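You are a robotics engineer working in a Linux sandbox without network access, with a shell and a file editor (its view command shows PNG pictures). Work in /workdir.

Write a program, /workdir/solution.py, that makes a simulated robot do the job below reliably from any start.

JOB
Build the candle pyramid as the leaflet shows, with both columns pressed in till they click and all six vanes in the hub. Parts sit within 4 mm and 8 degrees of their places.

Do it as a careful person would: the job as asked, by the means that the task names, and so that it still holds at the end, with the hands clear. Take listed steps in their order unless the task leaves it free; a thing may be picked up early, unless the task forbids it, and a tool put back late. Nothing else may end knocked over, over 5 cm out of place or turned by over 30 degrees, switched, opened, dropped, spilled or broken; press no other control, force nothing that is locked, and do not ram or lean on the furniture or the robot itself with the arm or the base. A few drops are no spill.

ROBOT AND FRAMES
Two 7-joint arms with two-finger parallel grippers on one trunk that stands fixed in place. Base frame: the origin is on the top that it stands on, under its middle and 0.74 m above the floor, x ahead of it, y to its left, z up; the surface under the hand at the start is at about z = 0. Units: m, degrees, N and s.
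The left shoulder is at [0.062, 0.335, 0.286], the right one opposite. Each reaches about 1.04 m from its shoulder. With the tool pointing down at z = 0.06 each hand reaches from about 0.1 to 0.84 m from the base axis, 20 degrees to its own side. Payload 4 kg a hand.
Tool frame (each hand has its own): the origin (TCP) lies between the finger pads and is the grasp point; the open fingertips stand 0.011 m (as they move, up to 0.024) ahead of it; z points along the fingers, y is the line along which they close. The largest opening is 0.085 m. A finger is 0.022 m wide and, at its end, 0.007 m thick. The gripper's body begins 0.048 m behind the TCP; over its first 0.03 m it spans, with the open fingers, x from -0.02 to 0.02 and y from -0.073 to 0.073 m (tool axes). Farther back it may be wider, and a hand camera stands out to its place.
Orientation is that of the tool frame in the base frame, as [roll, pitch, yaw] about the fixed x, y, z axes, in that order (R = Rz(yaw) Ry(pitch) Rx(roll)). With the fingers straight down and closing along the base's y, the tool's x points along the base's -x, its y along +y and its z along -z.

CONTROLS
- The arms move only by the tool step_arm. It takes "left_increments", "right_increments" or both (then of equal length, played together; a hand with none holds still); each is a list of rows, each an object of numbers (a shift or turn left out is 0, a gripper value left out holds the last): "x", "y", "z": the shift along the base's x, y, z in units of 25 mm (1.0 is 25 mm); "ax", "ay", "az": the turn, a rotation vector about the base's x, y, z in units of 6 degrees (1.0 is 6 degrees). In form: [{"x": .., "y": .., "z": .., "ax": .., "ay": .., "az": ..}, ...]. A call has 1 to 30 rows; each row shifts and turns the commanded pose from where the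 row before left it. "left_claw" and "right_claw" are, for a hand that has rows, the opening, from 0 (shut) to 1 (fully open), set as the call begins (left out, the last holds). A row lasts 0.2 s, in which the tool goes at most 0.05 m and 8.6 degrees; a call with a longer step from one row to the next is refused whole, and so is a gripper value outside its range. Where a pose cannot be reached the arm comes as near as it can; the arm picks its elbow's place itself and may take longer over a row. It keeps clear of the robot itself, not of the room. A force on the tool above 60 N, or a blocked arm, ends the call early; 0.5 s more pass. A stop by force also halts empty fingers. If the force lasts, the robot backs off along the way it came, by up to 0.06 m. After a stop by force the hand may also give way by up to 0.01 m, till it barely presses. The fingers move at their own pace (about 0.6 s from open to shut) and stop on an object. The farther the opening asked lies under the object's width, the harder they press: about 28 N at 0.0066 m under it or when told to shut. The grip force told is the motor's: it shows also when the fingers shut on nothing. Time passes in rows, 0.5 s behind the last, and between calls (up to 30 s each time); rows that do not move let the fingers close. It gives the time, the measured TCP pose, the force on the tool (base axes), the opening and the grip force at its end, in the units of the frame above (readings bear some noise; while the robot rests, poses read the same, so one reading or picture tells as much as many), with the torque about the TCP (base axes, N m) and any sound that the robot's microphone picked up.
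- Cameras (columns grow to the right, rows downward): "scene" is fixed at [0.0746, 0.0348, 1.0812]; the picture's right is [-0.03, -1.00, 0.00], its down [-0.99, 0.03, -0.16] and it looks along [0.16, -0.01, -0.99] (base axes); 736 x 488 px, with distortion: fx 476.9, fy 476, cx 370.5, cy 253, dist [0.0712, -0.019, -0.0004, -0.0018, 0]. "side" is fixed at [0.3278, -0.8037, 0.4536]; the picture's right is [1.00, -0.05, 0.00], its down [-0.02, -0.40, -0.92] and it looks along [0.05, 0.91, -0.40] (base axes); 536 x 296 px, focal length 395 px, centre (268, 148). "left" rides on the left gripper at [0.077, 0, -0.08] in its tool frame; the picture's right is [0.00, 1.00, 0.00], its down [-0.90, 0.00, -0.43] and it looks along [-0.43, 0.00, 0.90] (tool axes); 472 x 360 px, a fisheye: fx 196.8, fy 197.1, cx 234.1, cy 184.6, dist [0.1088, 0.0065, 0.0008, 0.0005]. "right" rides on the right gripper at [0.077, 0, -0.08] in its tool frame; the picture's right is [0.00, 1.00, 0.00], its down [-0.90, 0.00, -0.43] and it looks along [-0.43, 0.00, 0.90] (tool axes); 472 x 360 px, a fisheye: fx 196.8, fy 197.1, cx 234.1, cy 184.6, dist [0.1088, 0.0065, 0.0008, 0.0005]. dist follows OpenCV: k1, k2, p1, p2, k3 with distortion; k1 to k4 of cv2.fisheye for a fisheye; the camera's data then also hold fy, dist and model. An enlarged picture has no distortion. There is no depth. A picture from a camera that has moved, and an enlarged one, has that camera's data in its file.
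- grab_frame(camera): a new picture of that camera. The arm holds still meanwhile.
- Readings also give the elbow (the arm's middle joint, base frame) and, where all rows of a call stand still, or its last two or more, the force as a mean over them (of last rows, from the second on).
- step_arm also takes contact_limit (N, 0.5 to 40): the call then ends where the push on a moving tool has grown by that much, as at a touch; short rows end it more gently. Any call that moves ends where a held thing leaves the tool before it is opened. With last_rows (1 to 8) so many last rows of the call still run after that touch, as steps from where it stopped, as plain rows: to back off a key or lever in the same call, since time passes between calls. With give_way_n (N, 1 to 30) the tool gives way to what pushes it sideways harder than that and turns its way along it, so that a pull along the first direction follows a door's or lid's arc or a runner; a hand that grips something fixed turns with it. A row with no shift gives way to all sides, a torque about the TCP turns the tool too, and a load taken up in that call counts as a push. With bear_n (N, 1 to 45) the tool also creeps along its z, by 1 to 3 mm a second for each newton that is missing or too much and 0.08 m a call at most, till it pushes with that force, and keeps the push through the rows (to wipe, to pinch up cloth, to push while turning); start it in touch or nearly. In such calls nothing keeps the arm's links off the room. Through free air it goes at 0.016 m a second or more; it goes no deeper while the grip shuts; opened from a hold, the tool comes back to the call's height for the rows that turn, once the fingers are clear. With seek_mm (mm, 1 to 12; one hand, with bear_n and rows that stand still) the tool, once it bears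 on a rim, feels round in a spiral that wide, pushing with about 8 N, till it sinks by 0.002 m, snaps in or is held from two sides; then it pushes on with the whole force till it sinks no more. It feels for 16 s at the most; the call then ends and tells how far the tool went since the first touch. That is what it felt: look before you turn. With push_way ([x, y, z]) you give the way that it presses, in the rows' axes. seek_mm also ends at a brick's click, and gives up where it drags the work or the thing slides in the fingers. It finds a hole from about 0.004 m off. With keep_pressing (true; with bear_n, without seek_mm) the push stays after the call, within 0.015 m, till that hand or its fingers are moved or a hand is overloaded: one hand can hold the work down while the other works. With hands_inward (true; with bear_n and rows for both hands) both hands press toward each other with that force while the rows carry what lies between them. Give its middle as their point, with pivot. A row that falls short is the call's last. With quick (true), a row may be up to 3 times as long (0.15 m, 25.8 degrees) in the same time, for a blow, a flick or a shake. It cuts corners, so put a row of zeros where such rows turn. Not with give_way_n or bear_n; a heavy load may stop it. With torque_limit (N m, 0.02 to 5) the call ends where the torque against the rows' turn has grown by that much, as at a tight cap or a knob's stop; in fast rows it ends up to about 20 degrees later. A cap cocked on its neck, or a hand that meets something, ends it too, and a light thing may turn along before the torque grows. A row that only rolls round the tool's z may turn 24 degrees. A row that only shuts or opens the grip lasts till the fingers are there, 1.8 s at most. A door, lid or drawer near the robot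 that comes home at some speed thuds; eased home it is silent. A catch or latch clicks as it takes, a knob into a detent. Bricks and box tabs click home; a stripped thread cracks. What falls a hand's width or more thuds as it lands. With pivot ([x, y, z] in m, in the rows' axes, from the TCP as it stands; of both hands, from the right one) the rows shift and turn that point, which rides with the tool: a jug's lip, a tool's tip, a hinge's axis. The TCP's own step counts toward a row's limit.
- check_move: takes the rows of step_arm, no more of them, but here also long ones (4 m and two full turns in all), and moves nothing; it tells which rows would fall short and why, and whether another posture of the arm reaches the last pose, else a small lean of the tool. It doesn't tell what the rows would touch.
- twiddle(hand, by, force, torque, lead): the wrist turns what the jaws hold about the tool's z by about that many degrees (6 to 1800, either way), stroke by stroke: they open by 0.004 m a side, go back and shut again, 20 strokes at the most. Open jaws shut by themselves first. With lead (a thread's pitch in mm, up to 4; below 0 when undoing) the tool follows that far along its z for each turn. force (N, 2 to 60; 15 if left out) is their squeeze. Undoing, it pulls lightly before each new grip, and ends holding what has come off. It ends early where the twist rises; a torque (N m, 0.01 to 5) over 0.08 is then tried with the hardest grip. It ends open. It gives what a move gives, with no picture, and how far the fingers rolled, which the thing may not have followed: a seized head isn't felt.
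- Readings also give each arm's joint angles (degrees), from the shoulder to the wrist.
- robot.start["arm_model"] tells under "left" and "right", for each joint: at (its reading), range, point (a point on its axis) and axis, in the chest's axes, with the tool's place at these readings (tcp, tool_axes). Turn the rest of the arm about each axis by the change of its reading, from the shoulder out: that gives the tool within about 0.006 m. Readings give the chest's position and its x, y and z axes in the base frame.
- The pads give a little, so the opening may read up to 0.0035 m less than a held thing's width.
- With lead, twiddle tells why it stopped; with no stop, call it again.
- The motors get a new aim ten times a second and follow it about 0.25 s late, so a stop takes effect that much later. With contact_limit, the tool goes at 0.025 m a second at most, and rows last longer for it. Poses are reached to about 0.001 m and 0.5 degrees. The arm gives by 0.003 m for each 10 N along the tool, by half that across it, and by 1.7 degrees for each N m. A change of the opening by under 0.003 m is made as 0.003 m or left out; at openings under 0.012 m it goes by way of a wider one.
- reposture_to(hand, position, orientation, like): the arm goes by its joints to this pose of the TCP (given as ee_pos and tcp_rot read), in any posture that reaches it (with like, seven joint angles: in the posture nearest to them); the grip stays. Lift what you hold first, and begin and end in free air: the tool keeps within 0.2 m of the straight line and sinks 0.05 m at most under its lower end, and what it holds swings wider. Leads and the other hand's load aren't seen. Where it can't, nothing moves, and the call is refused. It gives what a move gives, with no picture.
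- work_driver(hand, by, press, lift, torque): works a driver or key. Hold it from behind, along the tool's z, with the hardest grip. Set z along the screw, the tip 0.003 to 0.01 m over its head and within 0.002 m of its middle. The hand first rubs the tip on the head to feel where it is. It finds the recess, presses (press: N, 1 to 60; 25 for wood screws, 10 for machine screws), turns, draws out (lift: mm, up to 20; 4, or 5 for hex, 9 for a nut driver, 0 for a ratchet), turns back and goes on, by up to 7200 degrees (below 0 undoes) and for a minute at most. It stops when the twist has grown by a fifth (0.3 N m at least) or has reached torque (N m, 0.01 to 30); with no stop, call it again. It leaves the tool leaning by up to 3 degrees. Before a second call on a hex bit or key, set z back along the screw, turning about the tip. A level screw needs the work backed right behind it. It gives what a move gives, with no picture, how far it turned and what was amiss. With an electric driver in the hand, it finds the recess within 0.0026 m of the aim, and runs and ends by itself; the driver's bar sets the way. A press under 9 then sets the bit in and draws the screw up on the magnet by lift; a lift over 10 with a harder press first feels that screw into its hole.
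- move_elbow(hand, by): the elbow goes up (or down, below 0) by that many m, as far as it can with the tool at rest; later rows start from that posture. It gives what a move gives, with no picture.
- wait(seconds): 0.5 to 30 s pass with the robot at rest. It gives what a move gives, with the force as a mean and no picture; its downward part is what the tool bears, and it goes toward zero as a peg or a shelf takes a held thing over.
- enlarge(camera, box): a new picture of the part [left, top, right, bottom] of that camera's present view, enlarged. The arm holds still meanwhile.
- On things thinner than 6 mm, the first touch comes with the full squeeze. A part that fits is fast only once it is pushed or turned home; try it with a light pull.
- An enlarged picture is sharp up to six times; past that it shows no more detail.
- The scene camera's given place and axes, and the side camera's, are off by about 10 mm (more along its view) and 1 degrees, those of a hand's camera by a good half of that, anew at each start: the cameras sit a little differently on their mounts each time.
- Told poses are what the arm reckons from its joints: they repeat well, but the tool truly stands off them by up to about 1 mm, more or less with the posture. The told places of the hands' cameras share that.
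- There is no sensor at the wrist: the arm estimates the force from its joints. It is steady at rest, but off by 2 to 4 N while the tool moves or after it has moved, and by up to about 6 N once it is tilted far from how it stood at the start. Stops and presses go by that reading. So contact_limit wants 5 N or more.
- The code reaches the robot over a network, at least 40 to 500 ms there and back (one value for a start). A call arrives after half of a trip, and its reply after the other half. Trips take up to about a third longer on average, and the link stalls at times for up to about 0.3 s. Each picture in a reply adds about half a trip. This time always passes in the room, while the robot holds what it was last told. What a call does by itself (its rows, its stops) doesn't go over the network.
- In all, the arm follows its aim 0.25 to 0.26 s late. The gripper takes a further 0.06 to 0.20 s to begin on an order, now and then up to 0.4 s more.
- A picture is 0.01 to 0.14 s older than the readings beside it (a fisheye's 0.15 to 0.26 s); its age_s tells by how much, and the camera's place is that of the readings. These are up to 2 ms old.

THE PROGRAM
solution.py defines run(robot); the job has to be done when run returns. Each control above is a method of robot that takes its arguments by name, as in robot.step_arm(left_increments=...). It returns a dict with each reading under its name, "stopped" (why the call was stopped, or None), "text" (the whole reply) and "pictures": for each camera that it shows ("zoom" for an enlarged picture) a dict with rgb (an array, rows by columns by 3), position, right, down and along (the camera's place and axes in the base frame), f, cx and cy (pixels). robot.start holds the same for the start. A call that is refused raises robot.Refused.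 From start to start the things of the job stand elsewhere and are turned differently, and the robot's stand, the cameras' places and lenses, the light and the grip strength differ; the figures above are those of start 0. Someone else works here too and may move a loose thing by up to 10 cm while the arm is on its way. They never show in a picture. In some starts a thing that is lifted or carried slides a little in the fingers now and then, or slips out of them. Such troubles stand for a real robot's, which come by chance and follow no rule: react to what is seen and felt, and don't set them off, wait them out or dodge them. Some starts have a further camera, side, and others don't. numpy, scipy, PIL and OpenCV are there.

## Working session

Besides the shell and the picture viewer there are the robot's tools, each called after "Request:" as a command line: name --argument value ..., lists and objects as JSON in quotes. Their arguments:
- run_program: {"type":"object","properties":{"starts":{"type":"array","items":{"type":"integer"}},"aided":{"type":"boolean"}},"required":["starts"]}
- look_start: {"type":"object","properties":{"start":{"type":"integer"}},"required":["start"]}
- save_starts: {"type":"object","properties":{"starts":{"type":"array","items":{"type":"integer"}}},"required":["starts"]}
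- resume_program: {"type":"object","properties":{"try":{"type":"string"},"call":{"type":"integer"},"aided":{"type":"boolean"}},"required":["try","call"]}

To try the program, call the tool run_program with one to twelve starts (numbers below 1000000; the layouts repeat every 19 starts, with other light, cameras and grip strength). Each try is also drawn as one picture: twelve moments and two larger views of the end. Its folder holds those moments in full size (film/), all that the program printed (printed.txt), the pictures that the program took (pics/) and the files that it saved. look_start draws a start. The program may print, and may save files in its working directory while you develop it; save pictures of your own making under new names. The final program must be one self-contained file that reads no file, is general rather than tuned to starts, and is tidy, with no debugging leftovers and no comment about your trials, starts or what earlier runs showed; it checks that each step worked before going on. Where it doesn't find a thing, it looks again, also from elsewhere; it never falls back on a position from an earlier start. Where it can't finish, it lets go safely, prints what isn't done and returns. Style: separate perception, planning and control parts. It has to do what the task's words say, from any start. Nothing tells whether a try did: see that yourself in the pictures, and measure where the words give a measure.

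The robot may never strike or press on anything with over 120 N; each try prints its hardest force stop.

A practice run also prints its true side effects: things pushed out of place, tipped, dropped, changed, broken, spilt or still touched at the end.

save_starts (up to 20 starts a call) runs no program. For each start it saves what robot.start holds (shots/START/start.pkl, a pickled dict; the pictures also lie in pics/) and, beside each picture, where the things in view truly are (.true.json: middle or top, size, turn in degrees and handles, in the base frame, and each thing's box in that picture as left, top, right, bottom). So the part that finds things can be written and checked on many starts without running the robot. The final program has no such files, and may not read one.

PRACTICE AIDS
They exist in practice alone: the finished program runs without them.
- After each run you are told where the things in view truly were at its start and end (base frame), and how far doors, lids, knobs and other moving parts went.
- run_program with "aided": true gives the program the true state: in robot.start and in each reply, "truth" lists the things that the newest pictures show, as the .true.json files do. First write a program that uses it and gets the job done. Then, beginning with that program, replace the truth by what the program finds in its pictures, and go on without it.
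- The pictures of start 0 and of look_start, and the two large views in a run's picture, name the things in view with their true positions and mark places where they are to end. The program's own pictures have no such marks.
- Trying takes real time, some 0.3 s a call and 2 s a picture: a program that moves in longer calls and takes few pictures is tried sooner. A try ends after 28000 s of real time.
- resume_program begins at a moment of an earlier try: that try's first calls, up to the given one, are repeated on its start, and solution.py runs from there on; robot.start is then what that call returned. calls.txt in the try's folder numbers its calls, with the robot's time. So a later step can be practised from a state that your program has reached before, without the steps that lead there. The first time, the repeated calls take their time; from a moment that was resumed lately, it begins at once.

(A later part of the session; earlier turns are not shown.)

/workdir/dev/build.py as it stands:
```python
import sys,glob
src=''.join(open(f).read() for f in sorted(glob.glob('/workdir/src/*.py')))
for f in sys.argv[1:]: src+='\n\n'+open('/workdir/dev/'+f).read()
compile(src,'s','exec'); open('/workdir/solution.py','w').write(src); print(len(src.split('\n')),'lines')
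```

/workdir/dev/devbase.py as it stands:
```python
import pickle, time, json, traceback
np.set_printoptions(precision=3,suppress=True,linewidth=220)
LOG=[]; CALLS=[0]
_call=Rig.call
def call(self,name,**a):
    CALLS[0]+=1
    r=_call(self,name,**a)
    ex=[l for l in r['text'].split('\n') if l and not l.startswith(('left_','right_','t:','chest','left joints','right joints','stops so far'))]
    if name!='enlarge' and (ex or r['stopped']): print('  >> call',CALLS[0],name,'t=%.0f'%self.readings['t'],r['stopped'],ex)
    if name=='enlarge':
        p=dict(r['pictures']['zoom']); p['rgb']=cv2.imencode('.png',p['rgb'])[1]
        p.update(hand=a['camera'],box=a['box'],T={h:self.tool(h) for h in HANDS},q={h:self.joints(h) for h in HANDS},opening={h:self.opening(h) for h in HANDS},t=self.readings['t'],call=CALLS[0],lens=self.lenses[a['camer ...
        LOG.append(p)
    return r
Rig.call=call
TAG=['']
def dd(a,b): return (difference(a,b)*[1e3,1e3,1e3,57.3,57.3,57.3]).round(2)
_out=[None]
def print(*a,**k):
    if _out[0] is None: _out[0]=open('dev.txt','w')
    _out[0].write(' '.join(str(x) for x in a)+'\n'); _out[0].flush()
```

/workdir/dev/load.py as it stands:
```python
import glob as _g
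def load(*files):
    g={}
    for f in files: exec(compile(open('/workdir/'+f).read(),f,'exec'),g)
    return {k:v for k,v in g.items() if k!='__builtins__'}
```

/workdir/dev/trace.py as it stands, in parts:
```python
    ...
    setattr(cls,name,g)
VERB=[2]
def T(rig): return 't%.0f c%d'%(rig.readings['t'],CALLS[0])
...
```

View /workdir/start0/pics/000_scene.png

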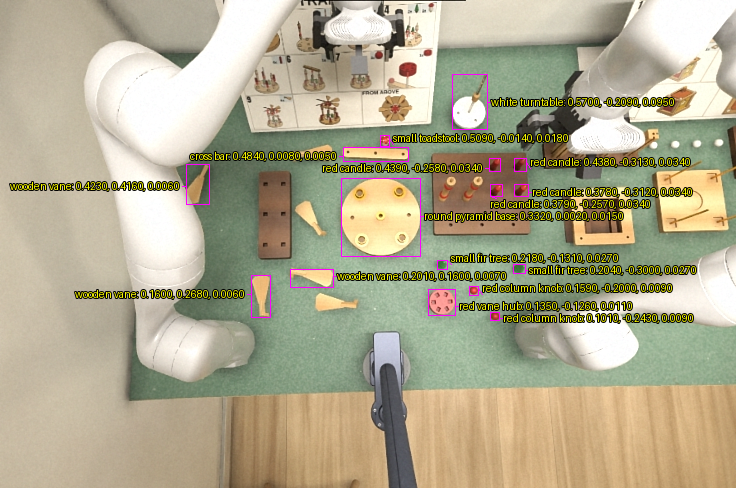

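```bash
cd /workdir && cat dev/lg.py dev/tools.py dev/mont.py; ls view; cat shots/0/pics/*scene*.true.json 2>/dev/null | head -c 3000
```

```text
import pickle,sys,glob
from load import load
globals().update(load(*sorted(f[9:] for f in glob.glob('/workdir/src/*.py')),'dev/tools.py'))
def getlog(run):
    D=pickle.load(open(f'/workdir/runs/{run}/log.pkl','rb'))
    for p in D[0]: p['rgb']=cv2.imdecode(p['rgb'],1)
    return D
ARMS={}
def topic(p,lens=None,shift=.25,twist=.04):
    if not ARMS:
        st=pickle.load(open('/workdir/shots/0/start.pkl','rb')); ARMS.update({h:Arm(st['arm_model'][h],np.array(st['chest position'])) for h in HANDS})
    class R:
        arms=ARMS; tool=lambda s,h:p['T'][h]; joints=lambda s,h:p['q'][h]; opening=lambda s,h:p['opening'][h]
    P=Picture(p,[Unknown(np.eye(4),shift,twist),p['lens'] if lens is None else lens,inverse(p['T'][p['hand']])],p['hand'],Rig.cover(R(),p['hand'])); P.rec=p; P.rgb=p['rgb']; return P
import json
RUNS={2:'010_start2',**{k:f'011_start{k}' for k in (5,6,8,10,11,16,18)}}
NAMES={'base':'base','knob':'knob','turntable':'turntable','toadstool':'toadstool','tree':'tree','candle':'candle','bar':'bar','hub':'hub','wooden vane':'vane'}
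def truth(k):
    out=[]
    for f in glob.glob(f'/workdir/shots/{k%19}/pics/*.true.json'):
        for t in json.load(open(f))['things']:
            kind=[v for n,v in NAMES.items() if n in t['name']][0]
            if not any(norm(np.array(t['centre'])-o[1])<.002 for o in out): out.append((kind,np.array(t['centre']),t['yaw'],t['tilt']))
    return out
import pickle,sys,os,time
sys.path.insert(0,'/workdir/dev')
from mont import mont
np.set_printoptions(precision=3,suppress=True,linewidth=200)
MOUNT=pose([0.077,0,-0.08],turn(Y,-25.5)@np.array([[0,-1,0],[1,0,0],[0,0,1.]]))
def camT(p):
    R=np.stack([p['right'],p['down'],p['along']],1); U,_,V=np.linalg.svd(R); return pose(p['position'],U@V)
def dd(a,b): return difference(a,b)*[1e3,1e3,1e3,57.3,57.3,57.3]
def overlay(pic,ss,scale=1,flip=False):
    im=cv2.resize(pic.rgb[:,:,::-1].copy(),None,fx=scale,fy=scale,interpolation=cv2.INTER_CUBIC)
    for s in ss:
        if s.picture is not pic or not len(s.points): continue
        px=pic.pixels(carry(through(s.chain),s.points))
        try: ok=(np.abs(s.errors()[0])<1.2)&(s.weights>0.2)
        except Exception: ok=np.ones(len(px),bool)
        for (u,v),o in zip(px,ok): cv2.circle(im,(int(((u+.5)*scale-.5)*16),int(((v+.5)*scale-.5)*16)),14,(255,80,0) if o else (255,0,255),-1,cv2.LINE_AA,4)
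    return im[::-1,::-1].copy() if flip else im
def refine(make,params,free,ss,unknowns,its=4,rounds=(4,3,2.5),verbose=True):
    """dev: fit shape parameters (mm or degrees) together with the unknown poses"""
    for it in range(its):
        sh=make(**params)
        mine=[s for s in ss if s.shape.name==sh.name]
        for s in mine: s.shape=sh
        fit(ss,unknowns,0,rounds)
        alt=[make(**{**params,k:params[k]+0.05}) for k in free]
        col={id(u):slice(6*k,6*k+6) for k,u in enumerate(unknowns)}; n=6*len(unknowns)
        H=np.zeros((n+len(free),)*2); g=np.zeros(n+len(free))
        for u in unknowns:
            a=col[id(u)]; I=u.weight.T@u.weight; H[a,a]+=I; g[a]+=I@difference(u.prior,u.value)
        H[n:,n:]+=np.eye(len(free))*1.0
        for s in ss:
            if not len(s.points): continue
            s.match(rounds[0])
            e,D=s.errors(); J=np.zeros((len(e),len(g)))
            for u,d in D:
                if id(u) in col: J[:,col[id(u)]]+=d
            if s in mine:
                T=through(s.chain); p0=s.picture.pixels(carry(T,s.points))
                for k,a in enumerate(alt):
                    if not hasattr(a,'tree'): a.tree=cKDTree(np.hstack([a.points,0.003*a.outward,0.01*a.owner[:,None]]))
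                    j=a.tree.query(np.hstack([s.points,0.003*sh.outward[s.index],0.01*sh.owner[s.index,None]]))[1]
                    d=a.points[j]-s.points; t=a.tangents[j]; d-=t*(d*t).sum(1)[:,None]
                    J[:,n+k]=np.clip(((s.picture.pixels(carry(T,s.points+d))-p0)*s.normals).sum(1)/0.05,-12,12)
            w=s.weights/(1+(e/(0.4*rounds[0]))**2)**2*50/(len(e)+50)/0.3
            H+=J.T@(w[:,None]*J); g+=J.T@(w*e)
        C=np.linalg.inv(H); st=-C@g
        for u in unknowns: u.value=nudged(u.value,st[col[id(u)]])
        for k,f in enumerate(free): params[f]+=float(np.clip(st[n+k],-1.5,1.5))
    sh=make(**params)
    for s in mine: s.shape=sh
    sup=fit(ss,unknowns,0,rounds)
    if verbose: print(sh.name,'support %.2f'%sup,' '.join(f'{f}={params[f]:.2f}({math.sqrt(C[n+k,n+k]):.2f})' for k,f in enumerate(free)))
    return sh
MERR={'left':[0.25,-1.28,3.2,-0.25,0.09,-0.2],'right':[3.07,-0.2,-2.8,0.36,0.05,-0.21]}
OFF={'left':[0.39,-0.79,-0.54],'right':[-0.47,0.35,0]}
def mount0(h): return nudged(MOUNT,np.array(MERR[h])/[1e3,1e3,1e3,57.3,57.3,57.3])
def pic0(p,w=None):
    h=p['hand']; return Picture(p,[inverse(mount0(h))]+([w] if w else [])+[inverse(p['T'][h]),pose(np.array(OFF[h])*1e-3)])
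def ortho(pic,T,xr,yr,res,grid=5,lab=2):
    """resample the picture on the plane z=0 of T; ranges in mm"""
    xs=np.arange(xr[0],xr[1],res); ys=np.arange(yr[1],yr[0],-res)
    G=np.stack([*np.meshgrid(xs,ys),np.zeros((len(ys),len(xs)))],-1)*1e-3
    px=pic.project(carry(T,G.reshape(-1,3))).reshape(len(ys),len(xs),2).astype(np.float32)
    im=cv2.remap(pic.rgb[:,:,::-1].copy(),px[...,0],px[...,1],cv2.INTER_CUBIC); ov=im.copy()
    for x in np.arange(math.ceil(xr[0]/grid)*grid,xr[1],grid):
        u=int(round((x-xr[0])/res)); cv2.line(ov,(u,0),(u,len(ys)),(255,255,0),1)
    for y in np.arange(math.ceil(yr[0]/grid)*grid,yr[1],grid):
        v=int(round((yr[1]-y)/res)); cv2.line(ov,(0,v),(len(xs),v),(255,255,0),1)
    im=cv2.addWeighted(im,0.75,ov,0.25,0)
    for x in np.arange(math.ceil(xr[0]/grid/lab)*grid*lab,xr[1],grid*lab): cv2.putText(im,'%g'%x,(int((x-xr[0])/res)-8,len(ys)-3),0,0.4,(255,0,0),1)
    for y in np.arange(math.ceil(yr[0]/grid/lab)*grid*lab,yr[1],grid*lab): cv2.putText(im,'%g'%y,(1,int((yr[1]-y)/res)+4),0,0.4,(255,0,0),1)
    return im
def facing(pic,P):
    d=pic.camera[:3,3]-P; d[2]=0; d=unit(d); return pose(P,np.stack([np.cross(Z,d),Z,d],1))
def hcat(ims,out):
    h=max(i.shape[0] for i in ims); cv2.imwrite(out,np.hstack([np.pad(i,((0,h-i.shape[0]),(0,4),(0,0))) for i in ims]))
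import inspect
def defaults(f): return {k:float(v.default) for k,v in inspect.signature(f).parameters.items()}
import sys, cv2, numpy as np
def mont(files, cols, out, scale=1.0):
    ims=[cv2.imread(f) if isinstance(f,str) else f for f in files]
    ims=[cv2.resize(i,None,fx=scale,fy=scale,interpolation=cv2.INTER_AREA if scale<1 else cv2.INTER_CUBIC) for i in ims]
    h=max(i.shape[0] for i in ims); w=max(i.shape[1] for i in ims)
    rows=(len(ims)+cols-1)//cols
    M=np.zeros((rows*h,cols*w,3),np.uint8)
    for k,i in enumerate(ims):
        r,c=divmod(k,cols); M[r*h:r*h+i.shape[0],c*w:c*w+i.shape[1]]=i
    cv2.imwrite(out,M)
if __name__=='__main__':
    mont(sys.argv[4:],int(sys.argv[2]),sys.argv[1],float(sys.argv[3]))
a.png
b.png
m1.png
m2.png
m3.png
{"time_s": 0.0, "things": [{"name": "round pyramid base", "centre": [0.332, 0.002, 0.015], "size": [0.18, 0.18, 0.029], "yaw": -89.0, "tilt": 0, "foot_top_z": [0.0, 0.029], "box": [341, 178, 420, 256]}, {"name": "red column knob", "centre": [0.159, -0.2, 0.009], "size": [0.019, 0.019, 0.017], "yaw": 133.0, "tilt": 0, "foot_top_z": [0.0, 0.017], "box": [469, 286, 478, 295]}, {"name": "red column knob", "centre": [0.101, -0.243, 0.009], "size": [0.019, 0.019, 0.017], "yaw": 70.0, "tilt": 0, "foot_top_z": [0.0, 0.017], "box": [490, 312, 499, 320]}, {"name": "white turntable", "centre": [0.57, -0.209, 0.095], "size": [0.076, 0.075, 0.19], "yaw": -176.0, "tilt": 0, "foot_top_z": [0.0, 0.19], "box": [452, 74, 487, 129]}, {"name": "small toadstool", "centre": [0.509, -0.014, 0.018], "size": [0.021, 0.021, 0.035], "yaw": -162.0, "tilt": 0, "foot_top_z": [0.0, 0.035], "box": [380, 135, 389, 146]}, {"name": "small fir tree", "centre": [0.218, -0.131, 0.027], "size": [0.021, 0.021, 0.053], "yaw": -27.0, "tilt": 0, "foot_top_z": [0.0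, 0.053], "box": [437, 260, 447, 269]}, {"name": "small fir tree", "centre": [0.204, -0.3, 0.027], "size": [0.021, 0.021, 0.053], "yaw": -117.0, "tilt": 0, "foot_top_z": [0.0, 0.053], "box": [513, 264, 525, 273]}, {"name": "red candle", "centre": [0.379, -0.257, 0.034], "size": [0.014, 0.014, 0.06], "yaw": -91.0, "tilt": 0, "foot_top_z": [0.004, 0.064], "box": [490, 184, 502, 196]}, {"name": "red candle", "centre": [0.378, -0.312, 0.034], "size": [0.014, 0.014, 0.06], "yaw": -91.0, "tilt": 0, "foot_top_z": [0.004, 0.064], "box": [514, 184, 528, 196]}, {"name": "red candle", "centre": [0.439, -0.258, 0.034], "size": [0.014, 0.014, 0.06], "yaw": -91.0, "tilt": 0, "foot_top_z": [0.004, 0.064], "box": [489, 158, 500, 171]}, {"name": "red candle", "centre": [0.438, -0.313, 0.034], "size": [0.014, 0.014, 0.06], "yaw": -91.0, "tilt": 0, "foot_top_z": [0.004, 0.064], "box": [514, 158, 526, 171]}, {"name": "cross bar", "centre": [0.484, 0.008, 0.005], "size": [0.152, 0.024, 0.01], "yaw": -94.0, "tilt": 0, "foot_top_z": [0.0, 0.01], "box": [343, 147, 408, 161]}, {"name": "red vane hub", "centre": [0.135, -0.126, 0.011], "size": [0.056, 0.055, 0.022], "yaw": 92.0, "tilt": 0, "foot_top_z": [0.0, 0.022], "box": [428, 289, 455, 315]}, {"name": "wooden vane", "centre": [0.423, 0.416, 0.006], "size": [0.092, 0.035, 0.028], "yaw": 151.0, "tilt": 32, "foot_top_z": [-0.023, 0.035], "box": [186, 164, 209, 204]}, {"name": "wooden vane", "centre": [0.16, 0.268, 0.006], "size": [0.092, 0.035, 0.028], "yaw": 5.0, "tilt": 32, "foot_top_z": [-0.023, 0.035], "box": [251, 275, 270, 317]}, {"name": "wooden vane", "centre": [0.201, 0.16, 0.007], "size": [0.092, 0.035, 0.028], "yaw": -102.0, "tilt": 39, "foot_top_z": [-0.022, 0.036], "box": [290, 269, 333, 287]}]}
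```

```bash
cd /workdir && sed -i 's/^VERB=\[2\]/VERB=[3]/' dev/trace.py && rm -f dev/resume.txt && python3 dev/build.py devbase.py trace.py
```

```text
2291 lines
```

Request:
run_program --starts '[0]'

```text
start 0: the program ran to its end; ended at 805 s after 499 calls; force stops 0; side effects: pyramid yoke is still touched; picture: runs/012_start0/film.png
truly, at the start (base frame, m): round pyramid base middle [0.332, 0.002, 0.015], turned -89.0 degrees; red column knob middle [0.159, -0.2, 0.009], turned 133.0 degrees; red column knob middle [0.101, -0.243, 0.009], turned 70.0 degrees; white turntable middle [0.57, -0.209, 0.095], turned -176.0 degrees; small toadstool middle [0.509, -0.014, 0.018], turned -162.0 degrees; small fir tree middle [0.218, -0.131, 0.027], turned -27.0 degrees; small fir tree middle [0.204, -0.3, 0.027], turned -117.0 degrees; red candle middle [0.379, -0.257, 0.034], turned -91.0 degrees; red candle middle [0.378, -0.312, 0.034], turned -91.0 degrees; red candle middle [0.439, -0.258, 0.034], turned -91.0 degrees; red candle middle [0.438, -0.313, 0.034], turned -91.0 degrees; cross bar middle [0.484, 0.008, 0.005], turned -94.0 degrees; red vane hub middle [0.135, -0.126, 0.011], turned 92.0 degrees; wooden vane middle [0.423, 0.416, 0.006], turned 151.0 degrees; wooden vane middle [0.16, 0.268, 0.006], turned 5.0 degrees; wooden vane middle [0.201, 0.16, 0.007], turned -102.0 degrees
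truly, at the end (base frame, m): round pyramid base middle [0.333, 0.002, 0.015], turned -89.0 degrees; red column knob middle [0.159, -0.2, 0.009], turned 133.0 degrees; red column knob middle [0.101, -0.243, 0.009], turned 70.0 degrees; white turntable middle [0.333, 0.002, 0.099], turned -147.0 degrees; small toadstool middle [0.321, -0.02, 0.044], turned 164.0 degrees; small fir tree middle [0.358, 0.003, 0.053], turned -5.0 degrees; small fir tree middle [0.319, 0.023, 0.053], turned -32.0 degrees; red candle middle [0.28, -0.045, 0.047], turned -161.0 degrees; red candle middle [0.385, 0.048, 0.046], turned -61.0 degrees; red candle middle [0.278, 0.046, 0.046], turned 23.0 degrees; red candle middle [0.387, -0.042, 0.048], turned -65.0 degrees; cross bar middle [0.333, 0.001, 0.211], turned -89.0 degrees; red vane hub middle [0.135, -0.126, 0.011], turned 92.0 degrees; wooden vane middle [0.423, 0.416, 0.006], turned 151.0 degrees; wooden vane middle [0.16, 0.268, 0.006], turned 5.0 degrees; wooden vane middle [0.201, 0.16, 0.007], turned -102.0 degrees
```

```bash
cd /workdir && grep -v '    glide' runs/012_start0/dev.txt | cut -c1-260
```

```text
SURVEY t79 c44 lost [] ba64 ho32 ra55 tu79 hu84 ba83 co79 co77 va94 va88 va87 va87 va85 va84 ca96 ca93 ca93 ca91 tr75 tr62 to85 kn89 kn88 cpu 40

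PLAN t79 c44 column [ 368.1 -193.3   85.5] lean 0 right cost 0/25 tilt 0 side -72 cpu 0.6
 confirm 0.83 [0.2 0.4 0.5] 0.2 pic 28
 picked t127 c56 opening 18.0
 meas r sup 0.93 0.74 part [-0.4  0.5 -1.1  0.7  0.3  0.2] guide [-0.2  0.5  0.2  0.   0.   0.1] off [-0.4  0.7 78.7] pic 29
 watch True t142 c60 side 60 (own -44) elev 27 dist 0.23 cpu 1.6
 meas rl sup 0.78 0.78 part [ 0.1 -0.6  1.4 -0.5 -0.1  0.1] guide [ 0.  -0.4  0.   0.1 -0.  -0.1] off [-0.3 -0.4 23.5] pic 30
 meas rl sup 0.76 0.77 part [ 0.  -0.  -0.1 -0.1 -0.   0.2] guide [-0.2  0.4 -0.   0.  -0.  -0.1] off [ 0.7  0.2 13.5] pic 32
 meas rl sup 0.74 0.77 part [-0.1  0.  -0.1 -0.1  0.   0.3] guide [-0.  -0.1 -0.1 -0.  -0.   0. ] off [-0.5  0.1 13.1] pic 34
 meas rl sup 0.77 0.77 part [ 0.  -0.   0.1  0.  -0.   0.5] guide [ 0.3 -0.2 -0.   0.  -0.  -0. ] off [-0.4  0.4 13.2] pic 36
 lower t168 c87 left 1.2 side [0.9 0.5] F [-0.5 -0.5 11. ]
  >> call 88 step_arm t=169 None ['heard: snap']
 click False t170 c90 left -10.0 F [-1.  -4.8 16.8]
 meas rl sup 0.29 0.78 part [-1.2 -0.3  3.2 -0.9  0.1 -1.3] guide [-0.1  0.   0.1 -0.   0.   0.1] off [ 0.3 -0.  -6.9] pic 38

PLAN t174 c94 column [ 369.5 -139.3   85.6] lean 0 right cost 0/20 tilt 0 side -56 cpu 0.5
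 confirm 0.83 [-0.1  0.2 -0.2] 0.1 pic 40
 picked t194 c107 opening 18.0
 park left True t198 c108
 meas r sup 0.93 0.73 part [ 0.5 -0.2  0.6  0.4  0.  -0.1] guide [-0.1  0.6 -0.2 -0.   0.   0.1] off [ 1.   0.3 80.1] pic 41
 watch True t213 c112 side 60 (own -44) elev 27 dist 0.23 cpu 1.6
 meas rl sup 0.78 0.81 part [ 0.1 -0.4 -0.2 -0.7 -0.3  0.7] guide [ 0.2 -0.  -0.1  0.   0.1 -0.1] off [ 0.2 -1.6 21.9] pic 42
 meas rl sup 0.77 0.78 part [-0.  -0.   0.2 -0.   0.   0.5] guide [-0.2 -0.1  0.1 -0.   0.   0.1] off [ 0.6  1.1 13.7] pic 44
 meas rl sup 0.75 0.74 part [ 0.2 -0.4  0.2 -0.1 -0.1 -0. ] guide [-0.1 -0.2  0.1 -0.   0.  -0. ] off [ 0.2 -1.4 13.1] pic 46
 meas rl sup 0.71 0.80 part [-0.2  0.5 -0.1  0.4  0.2  0.2] guide [ 0.   0.4 -0.1  0.   0.  -0.1] off [-0.2  1.6 12.2] pic 48
  >> call 137 step_arm t=236 stopped in row 14 (right hand): the force on the tool changed by as much as was asked; the commanded pose now lies on the row's line, as far along as the tool got ["stopped in row 14 (right hand): the force on the tool changed by a
 lower t239 c139 left 1.2 side [0.6 0.5] F [-0.7 -1.9  7.6]
  >> call 141 step_arm t=241 None ['heard: snap']
 click False t242 c142 left -8.7 F [-2.1 -4.3 17.5]
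 meas rl sup 0.45 0.78 part [-0.2 -0.6  6.  -0.5 -0.2  0.2] guide [ 0.6 -0.3 -0.2 -0.   0.   0.1] off [ 0.  -0.1 -2.6] pic 50

PLAN t246 c146 turntable [ 569.4 -209.9   95.1] lean 0 right cost 0/21 tilt 0 side -56 cpu 0.3
 confirm 0.94 [-0.5  0.6  0.1] 0.3 pic 52
 picked t262 c155 opening 6.0
 meas r sup 0.73 0.87 part [ 0.2  0.5 -1.1  0.1  0.1 -0.6] guide [-0.3  0.4 -0.2 -0.   0.   0. ] off [ 0.2 -0.4 86.8] pic 53
 watch True t273 c158 side 67 (own -29) elev 21 dist 0.28 cpu 1.0
 meas rl sup 0.74 0.85 part [-0.3 -0.1  0.5  0.   0.  -0.1] guide [-0.1 -0.1 -0.   0.  -0.1 -0.3] off [-0.5 -0.2 30.2] pic 54
 meas rl sup 0.72 0.78 part [ 0.2 -0.1 -0.3 -0.1 -0.  -0.1] guide [-0.2  0.4 -0.1  0.1  0.  -0.5] off [-0.3 -0.  20.6] pic 56
 lower t288 c171 left -0.1 side [ 0.5 -0.3] F [-1.4  1.3  0.4]
 meas rl sup 0.84 0.77 part [ 0.4  0.4 -0.1  0.1  0.1  0.1] guide [ 0.2 -0.4  0.1 -0.  -0.   0.5] off [-0.4 -0.4 -0.3] pic 58

PLAN t292 c175 tree [ 217.5 -131.3   26.6] lean 0 left cost 0/53 tilt 25 side -21 cpu 1.1
 park right True t299 c176
 confirm 0.71 [-1.3  0.1 -1. ] 0.8 pic 60
 picked t322 c189 opening 20.8
 meas l sup 0.93 0.97 part [-0.4 -0.4  0.5 -0.4  0.  -0.4] guide [ 0.4 -0.4 -0.1 -0.3 -0.1  0.3] off [-1.2 -0.4 77.1] pic 61
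 watch True t336 c193 side -81 (own 1) elev 15 dist 0.28 cpu 1.4
 meas lr sup 0.89 0.78 part [ 0.4 -0.3  0.4  0.   0.3 -0.2] guide [ 0.4  0.1 -0.2  0.1 -0.6  1. ] off [ 1.2 -0.8 19.7] pic 62
 meas lr sup 0.90 0.72 part [-0.1 -0.  -0.1 -0.  -0.1 -0. ] guide [-0.   0.1 -0.   0.   0.1 -0.4] off [ 0.3 -0.   9.5] pic 64
 lower t349 c206 left 0.5 side [-0.2  0.3] F [-1.6  0.6 -0.2]
 meas lr sup 0.70 0.70 part [ 0.1 -0.  -0.2 -0.2  0.7 -0.5] guide [-0.5  0.1  0.2 -0.  -0.2 -0.9] off [-0.3  0.7  0.1] pic 66

PLAN t353 c210 toadstool [509.  -14.7  17.5] lean 0 left cost 36/141 tilt 45 side -129 cpu 9.9
 park right True t368 c211
 confirm 0.82 [-0.7  1.4 -1. ] 1.5 pic 68
 picked t391 c222 opening 20.4
 meas l sup 0.99 0.94 part [-0.  -1.2  1.1  0.6 -2.3  0.8] guide [-0.1 -0.6 -0.2  0.1  0.6  1. ] off [-0.9 -0.7 77.8] pic 69
 watch True t406 c226 side -41 (own -166) elev 27 dist 0.23 cpu 1.5
 meas lr sup 0.88 0.86 part [-0.   0.1 -0.1 -0.2  0.1  0. ] guide [ 0.7  0.3  0.3 -0.1 -0.3 -0.2] off [ 0.9 -0.6 18.9] pic 70
 meas lr sup 0.81 0.78 part [-0.   0.1  0.1  0.1 -0.2 -0.1] guide [-0.3  0.   0.2 -0.1  0.3  0.9] off [-0.6  0.3  9.8] pic 72
 meas lr sup 0.84 0.77 part [-0.1 -0.1  0.  -0.   0.  -0. ] guide [ 0.1 -0.   0.1 -0.  -0.   0.1] off [-0.1 -0.2 10. ] pic 74
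 lower t420 c242 left 0.4 side [-0.6 -0.3] F [-0.3  1.1  0.7]
 meas lr sup 0.80 0.87 part [ 0.2  0.9 -0.1 -0.5  0.2 -3.4] guide [-0.  -0.7 -0.3  0.1 -0.4 -0.2] off [-0.5 -0.2  0.6] pic 76

PLAN t424 c246 tree [ 203.4 -300.6   26.7] lean 0 right cost 33/140 tilt 45 side 82 cpu 3.6
 park left True t433 c247
 confirm 0.94 [ 0.2 -2.8 -0.6] 0.7 pic 78
 picked t454 c259 opening 20.8
 meas r sup 0.95 0.90 part [-0.1 -0.5  0.5  0.   0.4  0.2] guide [-0.8 -0.8  0.5  0.1  0.2 -0.4] off [ 0.3 -0.6 76.5] pic 79
 watch True t477 c267 side 40 (own 167) elev 27 dist 0.23 cpu 1.8
 meas rl sup 0.70 0.82 part [-0.3  4.   0.4  1.2  1.2  0.6] guide [-0.7 -0.5 -0.3 -0.1  0.4 -0.5] off [-5.5  0.7 19.6] pic 80
 meas rl sup 0.71 0.72 part [ 0.  -0.8 -0.1 -0.4 -0.3 -0.1] guide [-0.8  0.3 -0.2 -0.5 -0.   2.1] off [ 0.9  0.8 10. ] pic 82
 meas rl sup 0.73 0.71 part [-0.1 -0.2 -0.   0.1  0.2  0. ] guide [ 0.4 -0.  -0.1 -0.   0.  -0. ] off [ 0.3 -1.1 10. ] pic 84
 meas rl sup 0.74 0.71 part [ 0.1  0.   0.   0.  -0.2 -0.1] guide [-0.3 -0.2  0.   0.  -0.  -0.2] off [-0.6  0.3 10.1] pic 86
 lower t500 c292 left 0.4 side [-0.8 -0.4] F [ 0.  -1.   2.4]
 meas rl sup 0.91 0.77 part [ 0.2 -0.8 -0.2  0.3  0.3 -3.2] guide [-0.2  0.1 -0.3  0.4 -0.  -0.5] off [-0.  -0.   0.4] pic 88

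PLAN t504 c296 candle [ 438.4 -259.    33.7] lean 1 right cost 0/44 tilt 1 side 52 cpu 1.4
 confirm 1.00 [ 0.6  0.4 -0.3] 1.5 pic 90
 picked t531 c311 opening 13.9
 meas r sup 0.93 0.77 part [ 0.  -0.2  2.2 -1.6  0.7  0.3] guide [ 0.3 -0.6  0.3  0.  -0.   0.1] off [-0.2 -0.5 83.5] pic 91
 watch True t546 c316 side 60 (own 166) elev 27 dist 0.28 cpu 1.7
 meas rl sup 0.89 0.81 part [-0.3 -0.5 -1.5  0.3 -0.2  0.6] guide [-0.2  0.1  0.2 -0.   0.   0.3] off [ 0.2 -0.  22.9] pic 92
 meas rl sup 0.84 0.75 part [ 0.1  0.1  0.4  0.1 -0.1 -0.1] guide [-0.2 -0.   0.1 -0.   0.  -0.1] off [-0.4  0.4 15.3] pic 94
 meas rl sup 0.78 0.75 part [ 0.   0.1  0.3  0.  -0.   0.5] guide [ 0.3 -0.1  0.1 -0.   0.   0.1] off [ 0.3 -0.6 15.5] pic 96
 meas rl sup 0.81 0.75 part [-0.  -0.  -0.1 -0.1 -0.1 -0.4] guide [ 0.1 -0.   0.  -0.   0.  -0.1] off [ 0.1  0.1 14.6] pic 98
 lower t571 c342 left -0.3 side [0.4 0.3] F [-0.1 -2.3  1.6]
 meas rl sup 0.84 0.77 part [-0.2  0.3 -0.7  0.2  0.3  2.6] guide [-0.1  0.1 -0.  -0.   0.  -0.1] off [ 0.3  0.1 -1. ] pic 100

PLAN t574 c346 candle [ 378.8 -258.    34. ] lean 1 left cost 0/41 tilt 1 side -93 cpu 1.2
 park right True t582 c347
 confirm 0.97 [-1.   0.4  0.1] 0.5 pic 102
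 picked t605 c364 opening 13.9
 meas l sup 0.80 0.78 part [ 0.2 -0.2  2.   0.9 -0.4  0. ] guide [-0.1  0.4 -0.1  0.  -0.   0.1] off [ 0.4  0.7 84.4] pic 103
 watch True t625 c370 side -61 (own -164) elev 27 dist 0.28 cpu 1.7
 meas lr sup 0.81 0.71 part [-0.4  0.2 -1.1 -0.2  0.1  0.7] guide [ 0.3  0.2  0.2  0.  -0.  -0.2] off [-0.2  0.1 22.5] pic 104
 meas lr sup 0.79 0.70 part [-0.1  0.1  0.1  0.4  0.2  0.6] guide [-0.   0.2 -0.  -0.  -0.1 -0.1] off [ 0.2 -0.4 14.7] pic 106
 lower t638 c383 left -0.6 side [ 0.2 -0.3] F [-0.9  0.3  1.7]
 meas lr sup 0.75 0.71 part [ 0.2 -0.1 -0.3 -0.2  0.   0.5] guide [-0.2 -0.2  0.   0.  -0.   0.2] off [-0.1 -0.3 -0.9] pic 108

PLAN t642 c387 candle [ 437.1 -314.    34.5] lean 1 right cost 0/40 tilt 1 side -38 cpu 0.7
 confirm 1.00 [ 0.7  0.3 -0.4] 2.4 pic 110
 picked t662 c400 opening 13.9
 park left True t667 c401
 meas r sup 0.98 0.81 part [-1.2  0.9 -0.4  1.2  1.3  0.1] guide [ 0.  -0.6 -0.   0.  -0.   0. ] off [-2.   0.9 80.8] pic 111
 watch True t681 c405 side 80 (own -14) elev 27 dist 0.28 cpu 1.3
 meas rl sup 0.92 0.78 part [ 0.9 -0.8  1.6 -0.7 -0.7  0.4] guide [-0.2  0.1  0.2  0.  -0.  -0.2] off [ 1.6 -0.3 25.9] pic 112
 meas rl sup 0.85 0.76 part [ 0.2 -0.1  0.4 -0.  -0.1  0.1] guide [-0.  -0.1  0.1  0.  -0.  -0.1] off [-0.8  0.9 15. ] pic 114
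 meas rl sup 0.86 0.77 part [-0.  -0.  -0.  -0.1 -0.1  0.1] guide [ 0.1  0.1  0.   0.  -0.  -0. ] off [ 0.2  0.9 14.8] pic 116
 meas rl sup 0.82 0.77 part [-0.1  0.  -0.3  0.   0.2 -0. ] guide [ 0.  -0.1  0.1  0.  -0.   0.1] off [-0.6  0.2 15.5] pic 118
  >> call 430 step_arm t=703 stopped in row 12 (right hand): the force on the tool changed by as much as was asked; the commanded pose now lies on the row's line, as far along as the tool got ["stopped in row 12 (right hand): the force on the tool changed by a
 lower t707 c432 left 1.4 side [0.5 0.6] F [-1.7 -1.2  5.2]
 meas rl sup 0.94 0.77 part [ 0.  -0.2 -0.5 -0.2 -0.  -5.4] guide [ 0.3 -0.2 -0.1  0.  -0.   0.3] off [0.4 0.1 1. ] pic 120

PLAN t711 c436 candle [ 377.2 -312.6   33.6] lean 1 right cost 0/49 tilt 1 side -11 cpu 0.7
 confirm 0.99 [ 0.3  0.2 -0.2] 2.8 pic 122
 picked t730 c448 opening 13.7
 park left True t733 c449
 meas r sup 0.97 0.83 part [-1.   0.8 -0.6  0.8  0.8 -0. ] guide [-0.3 -0.2 -0.1 -0.   0.   0. ] off [-0.7  0.5 81.2] pic 123
 watch True t746 c453 side 80 (own 16) elev 27 dist 0.28 cpu 1.4
 meas rl sup 0.94 0.67 part [ 1.2 -0.7  1.9  0.  -0.1 -0.2] guide [ 0.2 -0.1 -0.1 -0.   0.1 -0.3] off [ 1.1  0.  26.4] pic 124
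 meas rl sup 0.83 0.67 part [-0.3 -0.1 -0.4 -0.2  0.2  0. ] guide [-0.   0.3 -0.   0.   0.  -0. ] off [-0.6 -0.8 14.1] pic 126
 meas rl sup 0.84 0.67 part [ 0.2 -0.2  0.7 -0.1 -0.1  0. ] guide [-0.1 -0.  -0.1  0.  -0.   0. ] off [ 0.   0.7 15.7] pic 128
 meas rl sup 0.87 0.68 part [ 0.  -0.  -0.1  0.   0.   0. ] guide [-0.1 -0.1  0.  -0.  -0.   0. ] off [-0.2  0.2 14.8] pic 130
  >> call 473 step_arm t=763 stopped in row 9 (right hand): the force on the tool changed by as much as was asked; the commanded pose now lies on the row's line, as far along as the tool got ["stopped in row 9 (right hand): the force on the tool changed by as 
 lower t767 c475 left -0.4 side [0.  0.4] F [-0.6  0.3  1.8]
 meas rl sup 0.94 0.67 part [-0.6 -0.4 -0.7  0.  -0.4 -4. ] guide [-0.3  0.2 -0.1 -0.   0.  -0. ] off [ 0.1 -0.  -1. ] pic 132

PLAN t771 c479 bar [484.3   8.    5.1] lean 5 right cost 30/124 tilt 13 side 85 cpu 0.1
 confirm 0.78 [0.1 0.5 1.4] 1.2 pic 134
 picked t794 c494 opening 24.4
 meas r sup 0.76 0.00 part [-0.3 -0.   0.1  0.4 -0.2 -0.5] guide [0. 0. 0. 0. 0. 0.] off [-1.8  0.8 82.9] pic 135
 watch False t801 c498 side 72 (own 91) elev -7 dist 0.31 cpu 3.5
 meas r sup 0.87 0.00 part [ 0.8  0.   0.8  0.5  1.2 -0. ] guide [0. 0. 0. 0. 0. 0.] off [ 0.3  0.6 24.5] pic 136
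Traceback (most recent call last):
  File "solution.py", line 2288, in run
    _run(robot)
    ~~~~^^^^^^^
  File "solution.py", line 2199, in run
    job.build()
    ~~~~~~~~~^^
  File "solution.py", line 2193, in build
    self.fit_one(open_seats)
    ~~~~~~~~~~~~^^^^^^^^^^^^
  File "solution.py", line 2231, in g
    r=f(self,*a,**k)
  File "solution.py", line 2186, in fit_one
    seat, hands = fitter.insert(seats)
                  ~~~~~~~~~~~~~^^^^^^^
  File "solution.py", line 2128, in insert
    hands = self._line_up(stage)
  File "solution.py", line 2084, in _line_up
    raise Setback(f"the {self.part.kind} and its seat weren't seen well")
<run_path>.Setback: the bar and its seat weren't seen well

END real 881 cpu 108 calls 499
```

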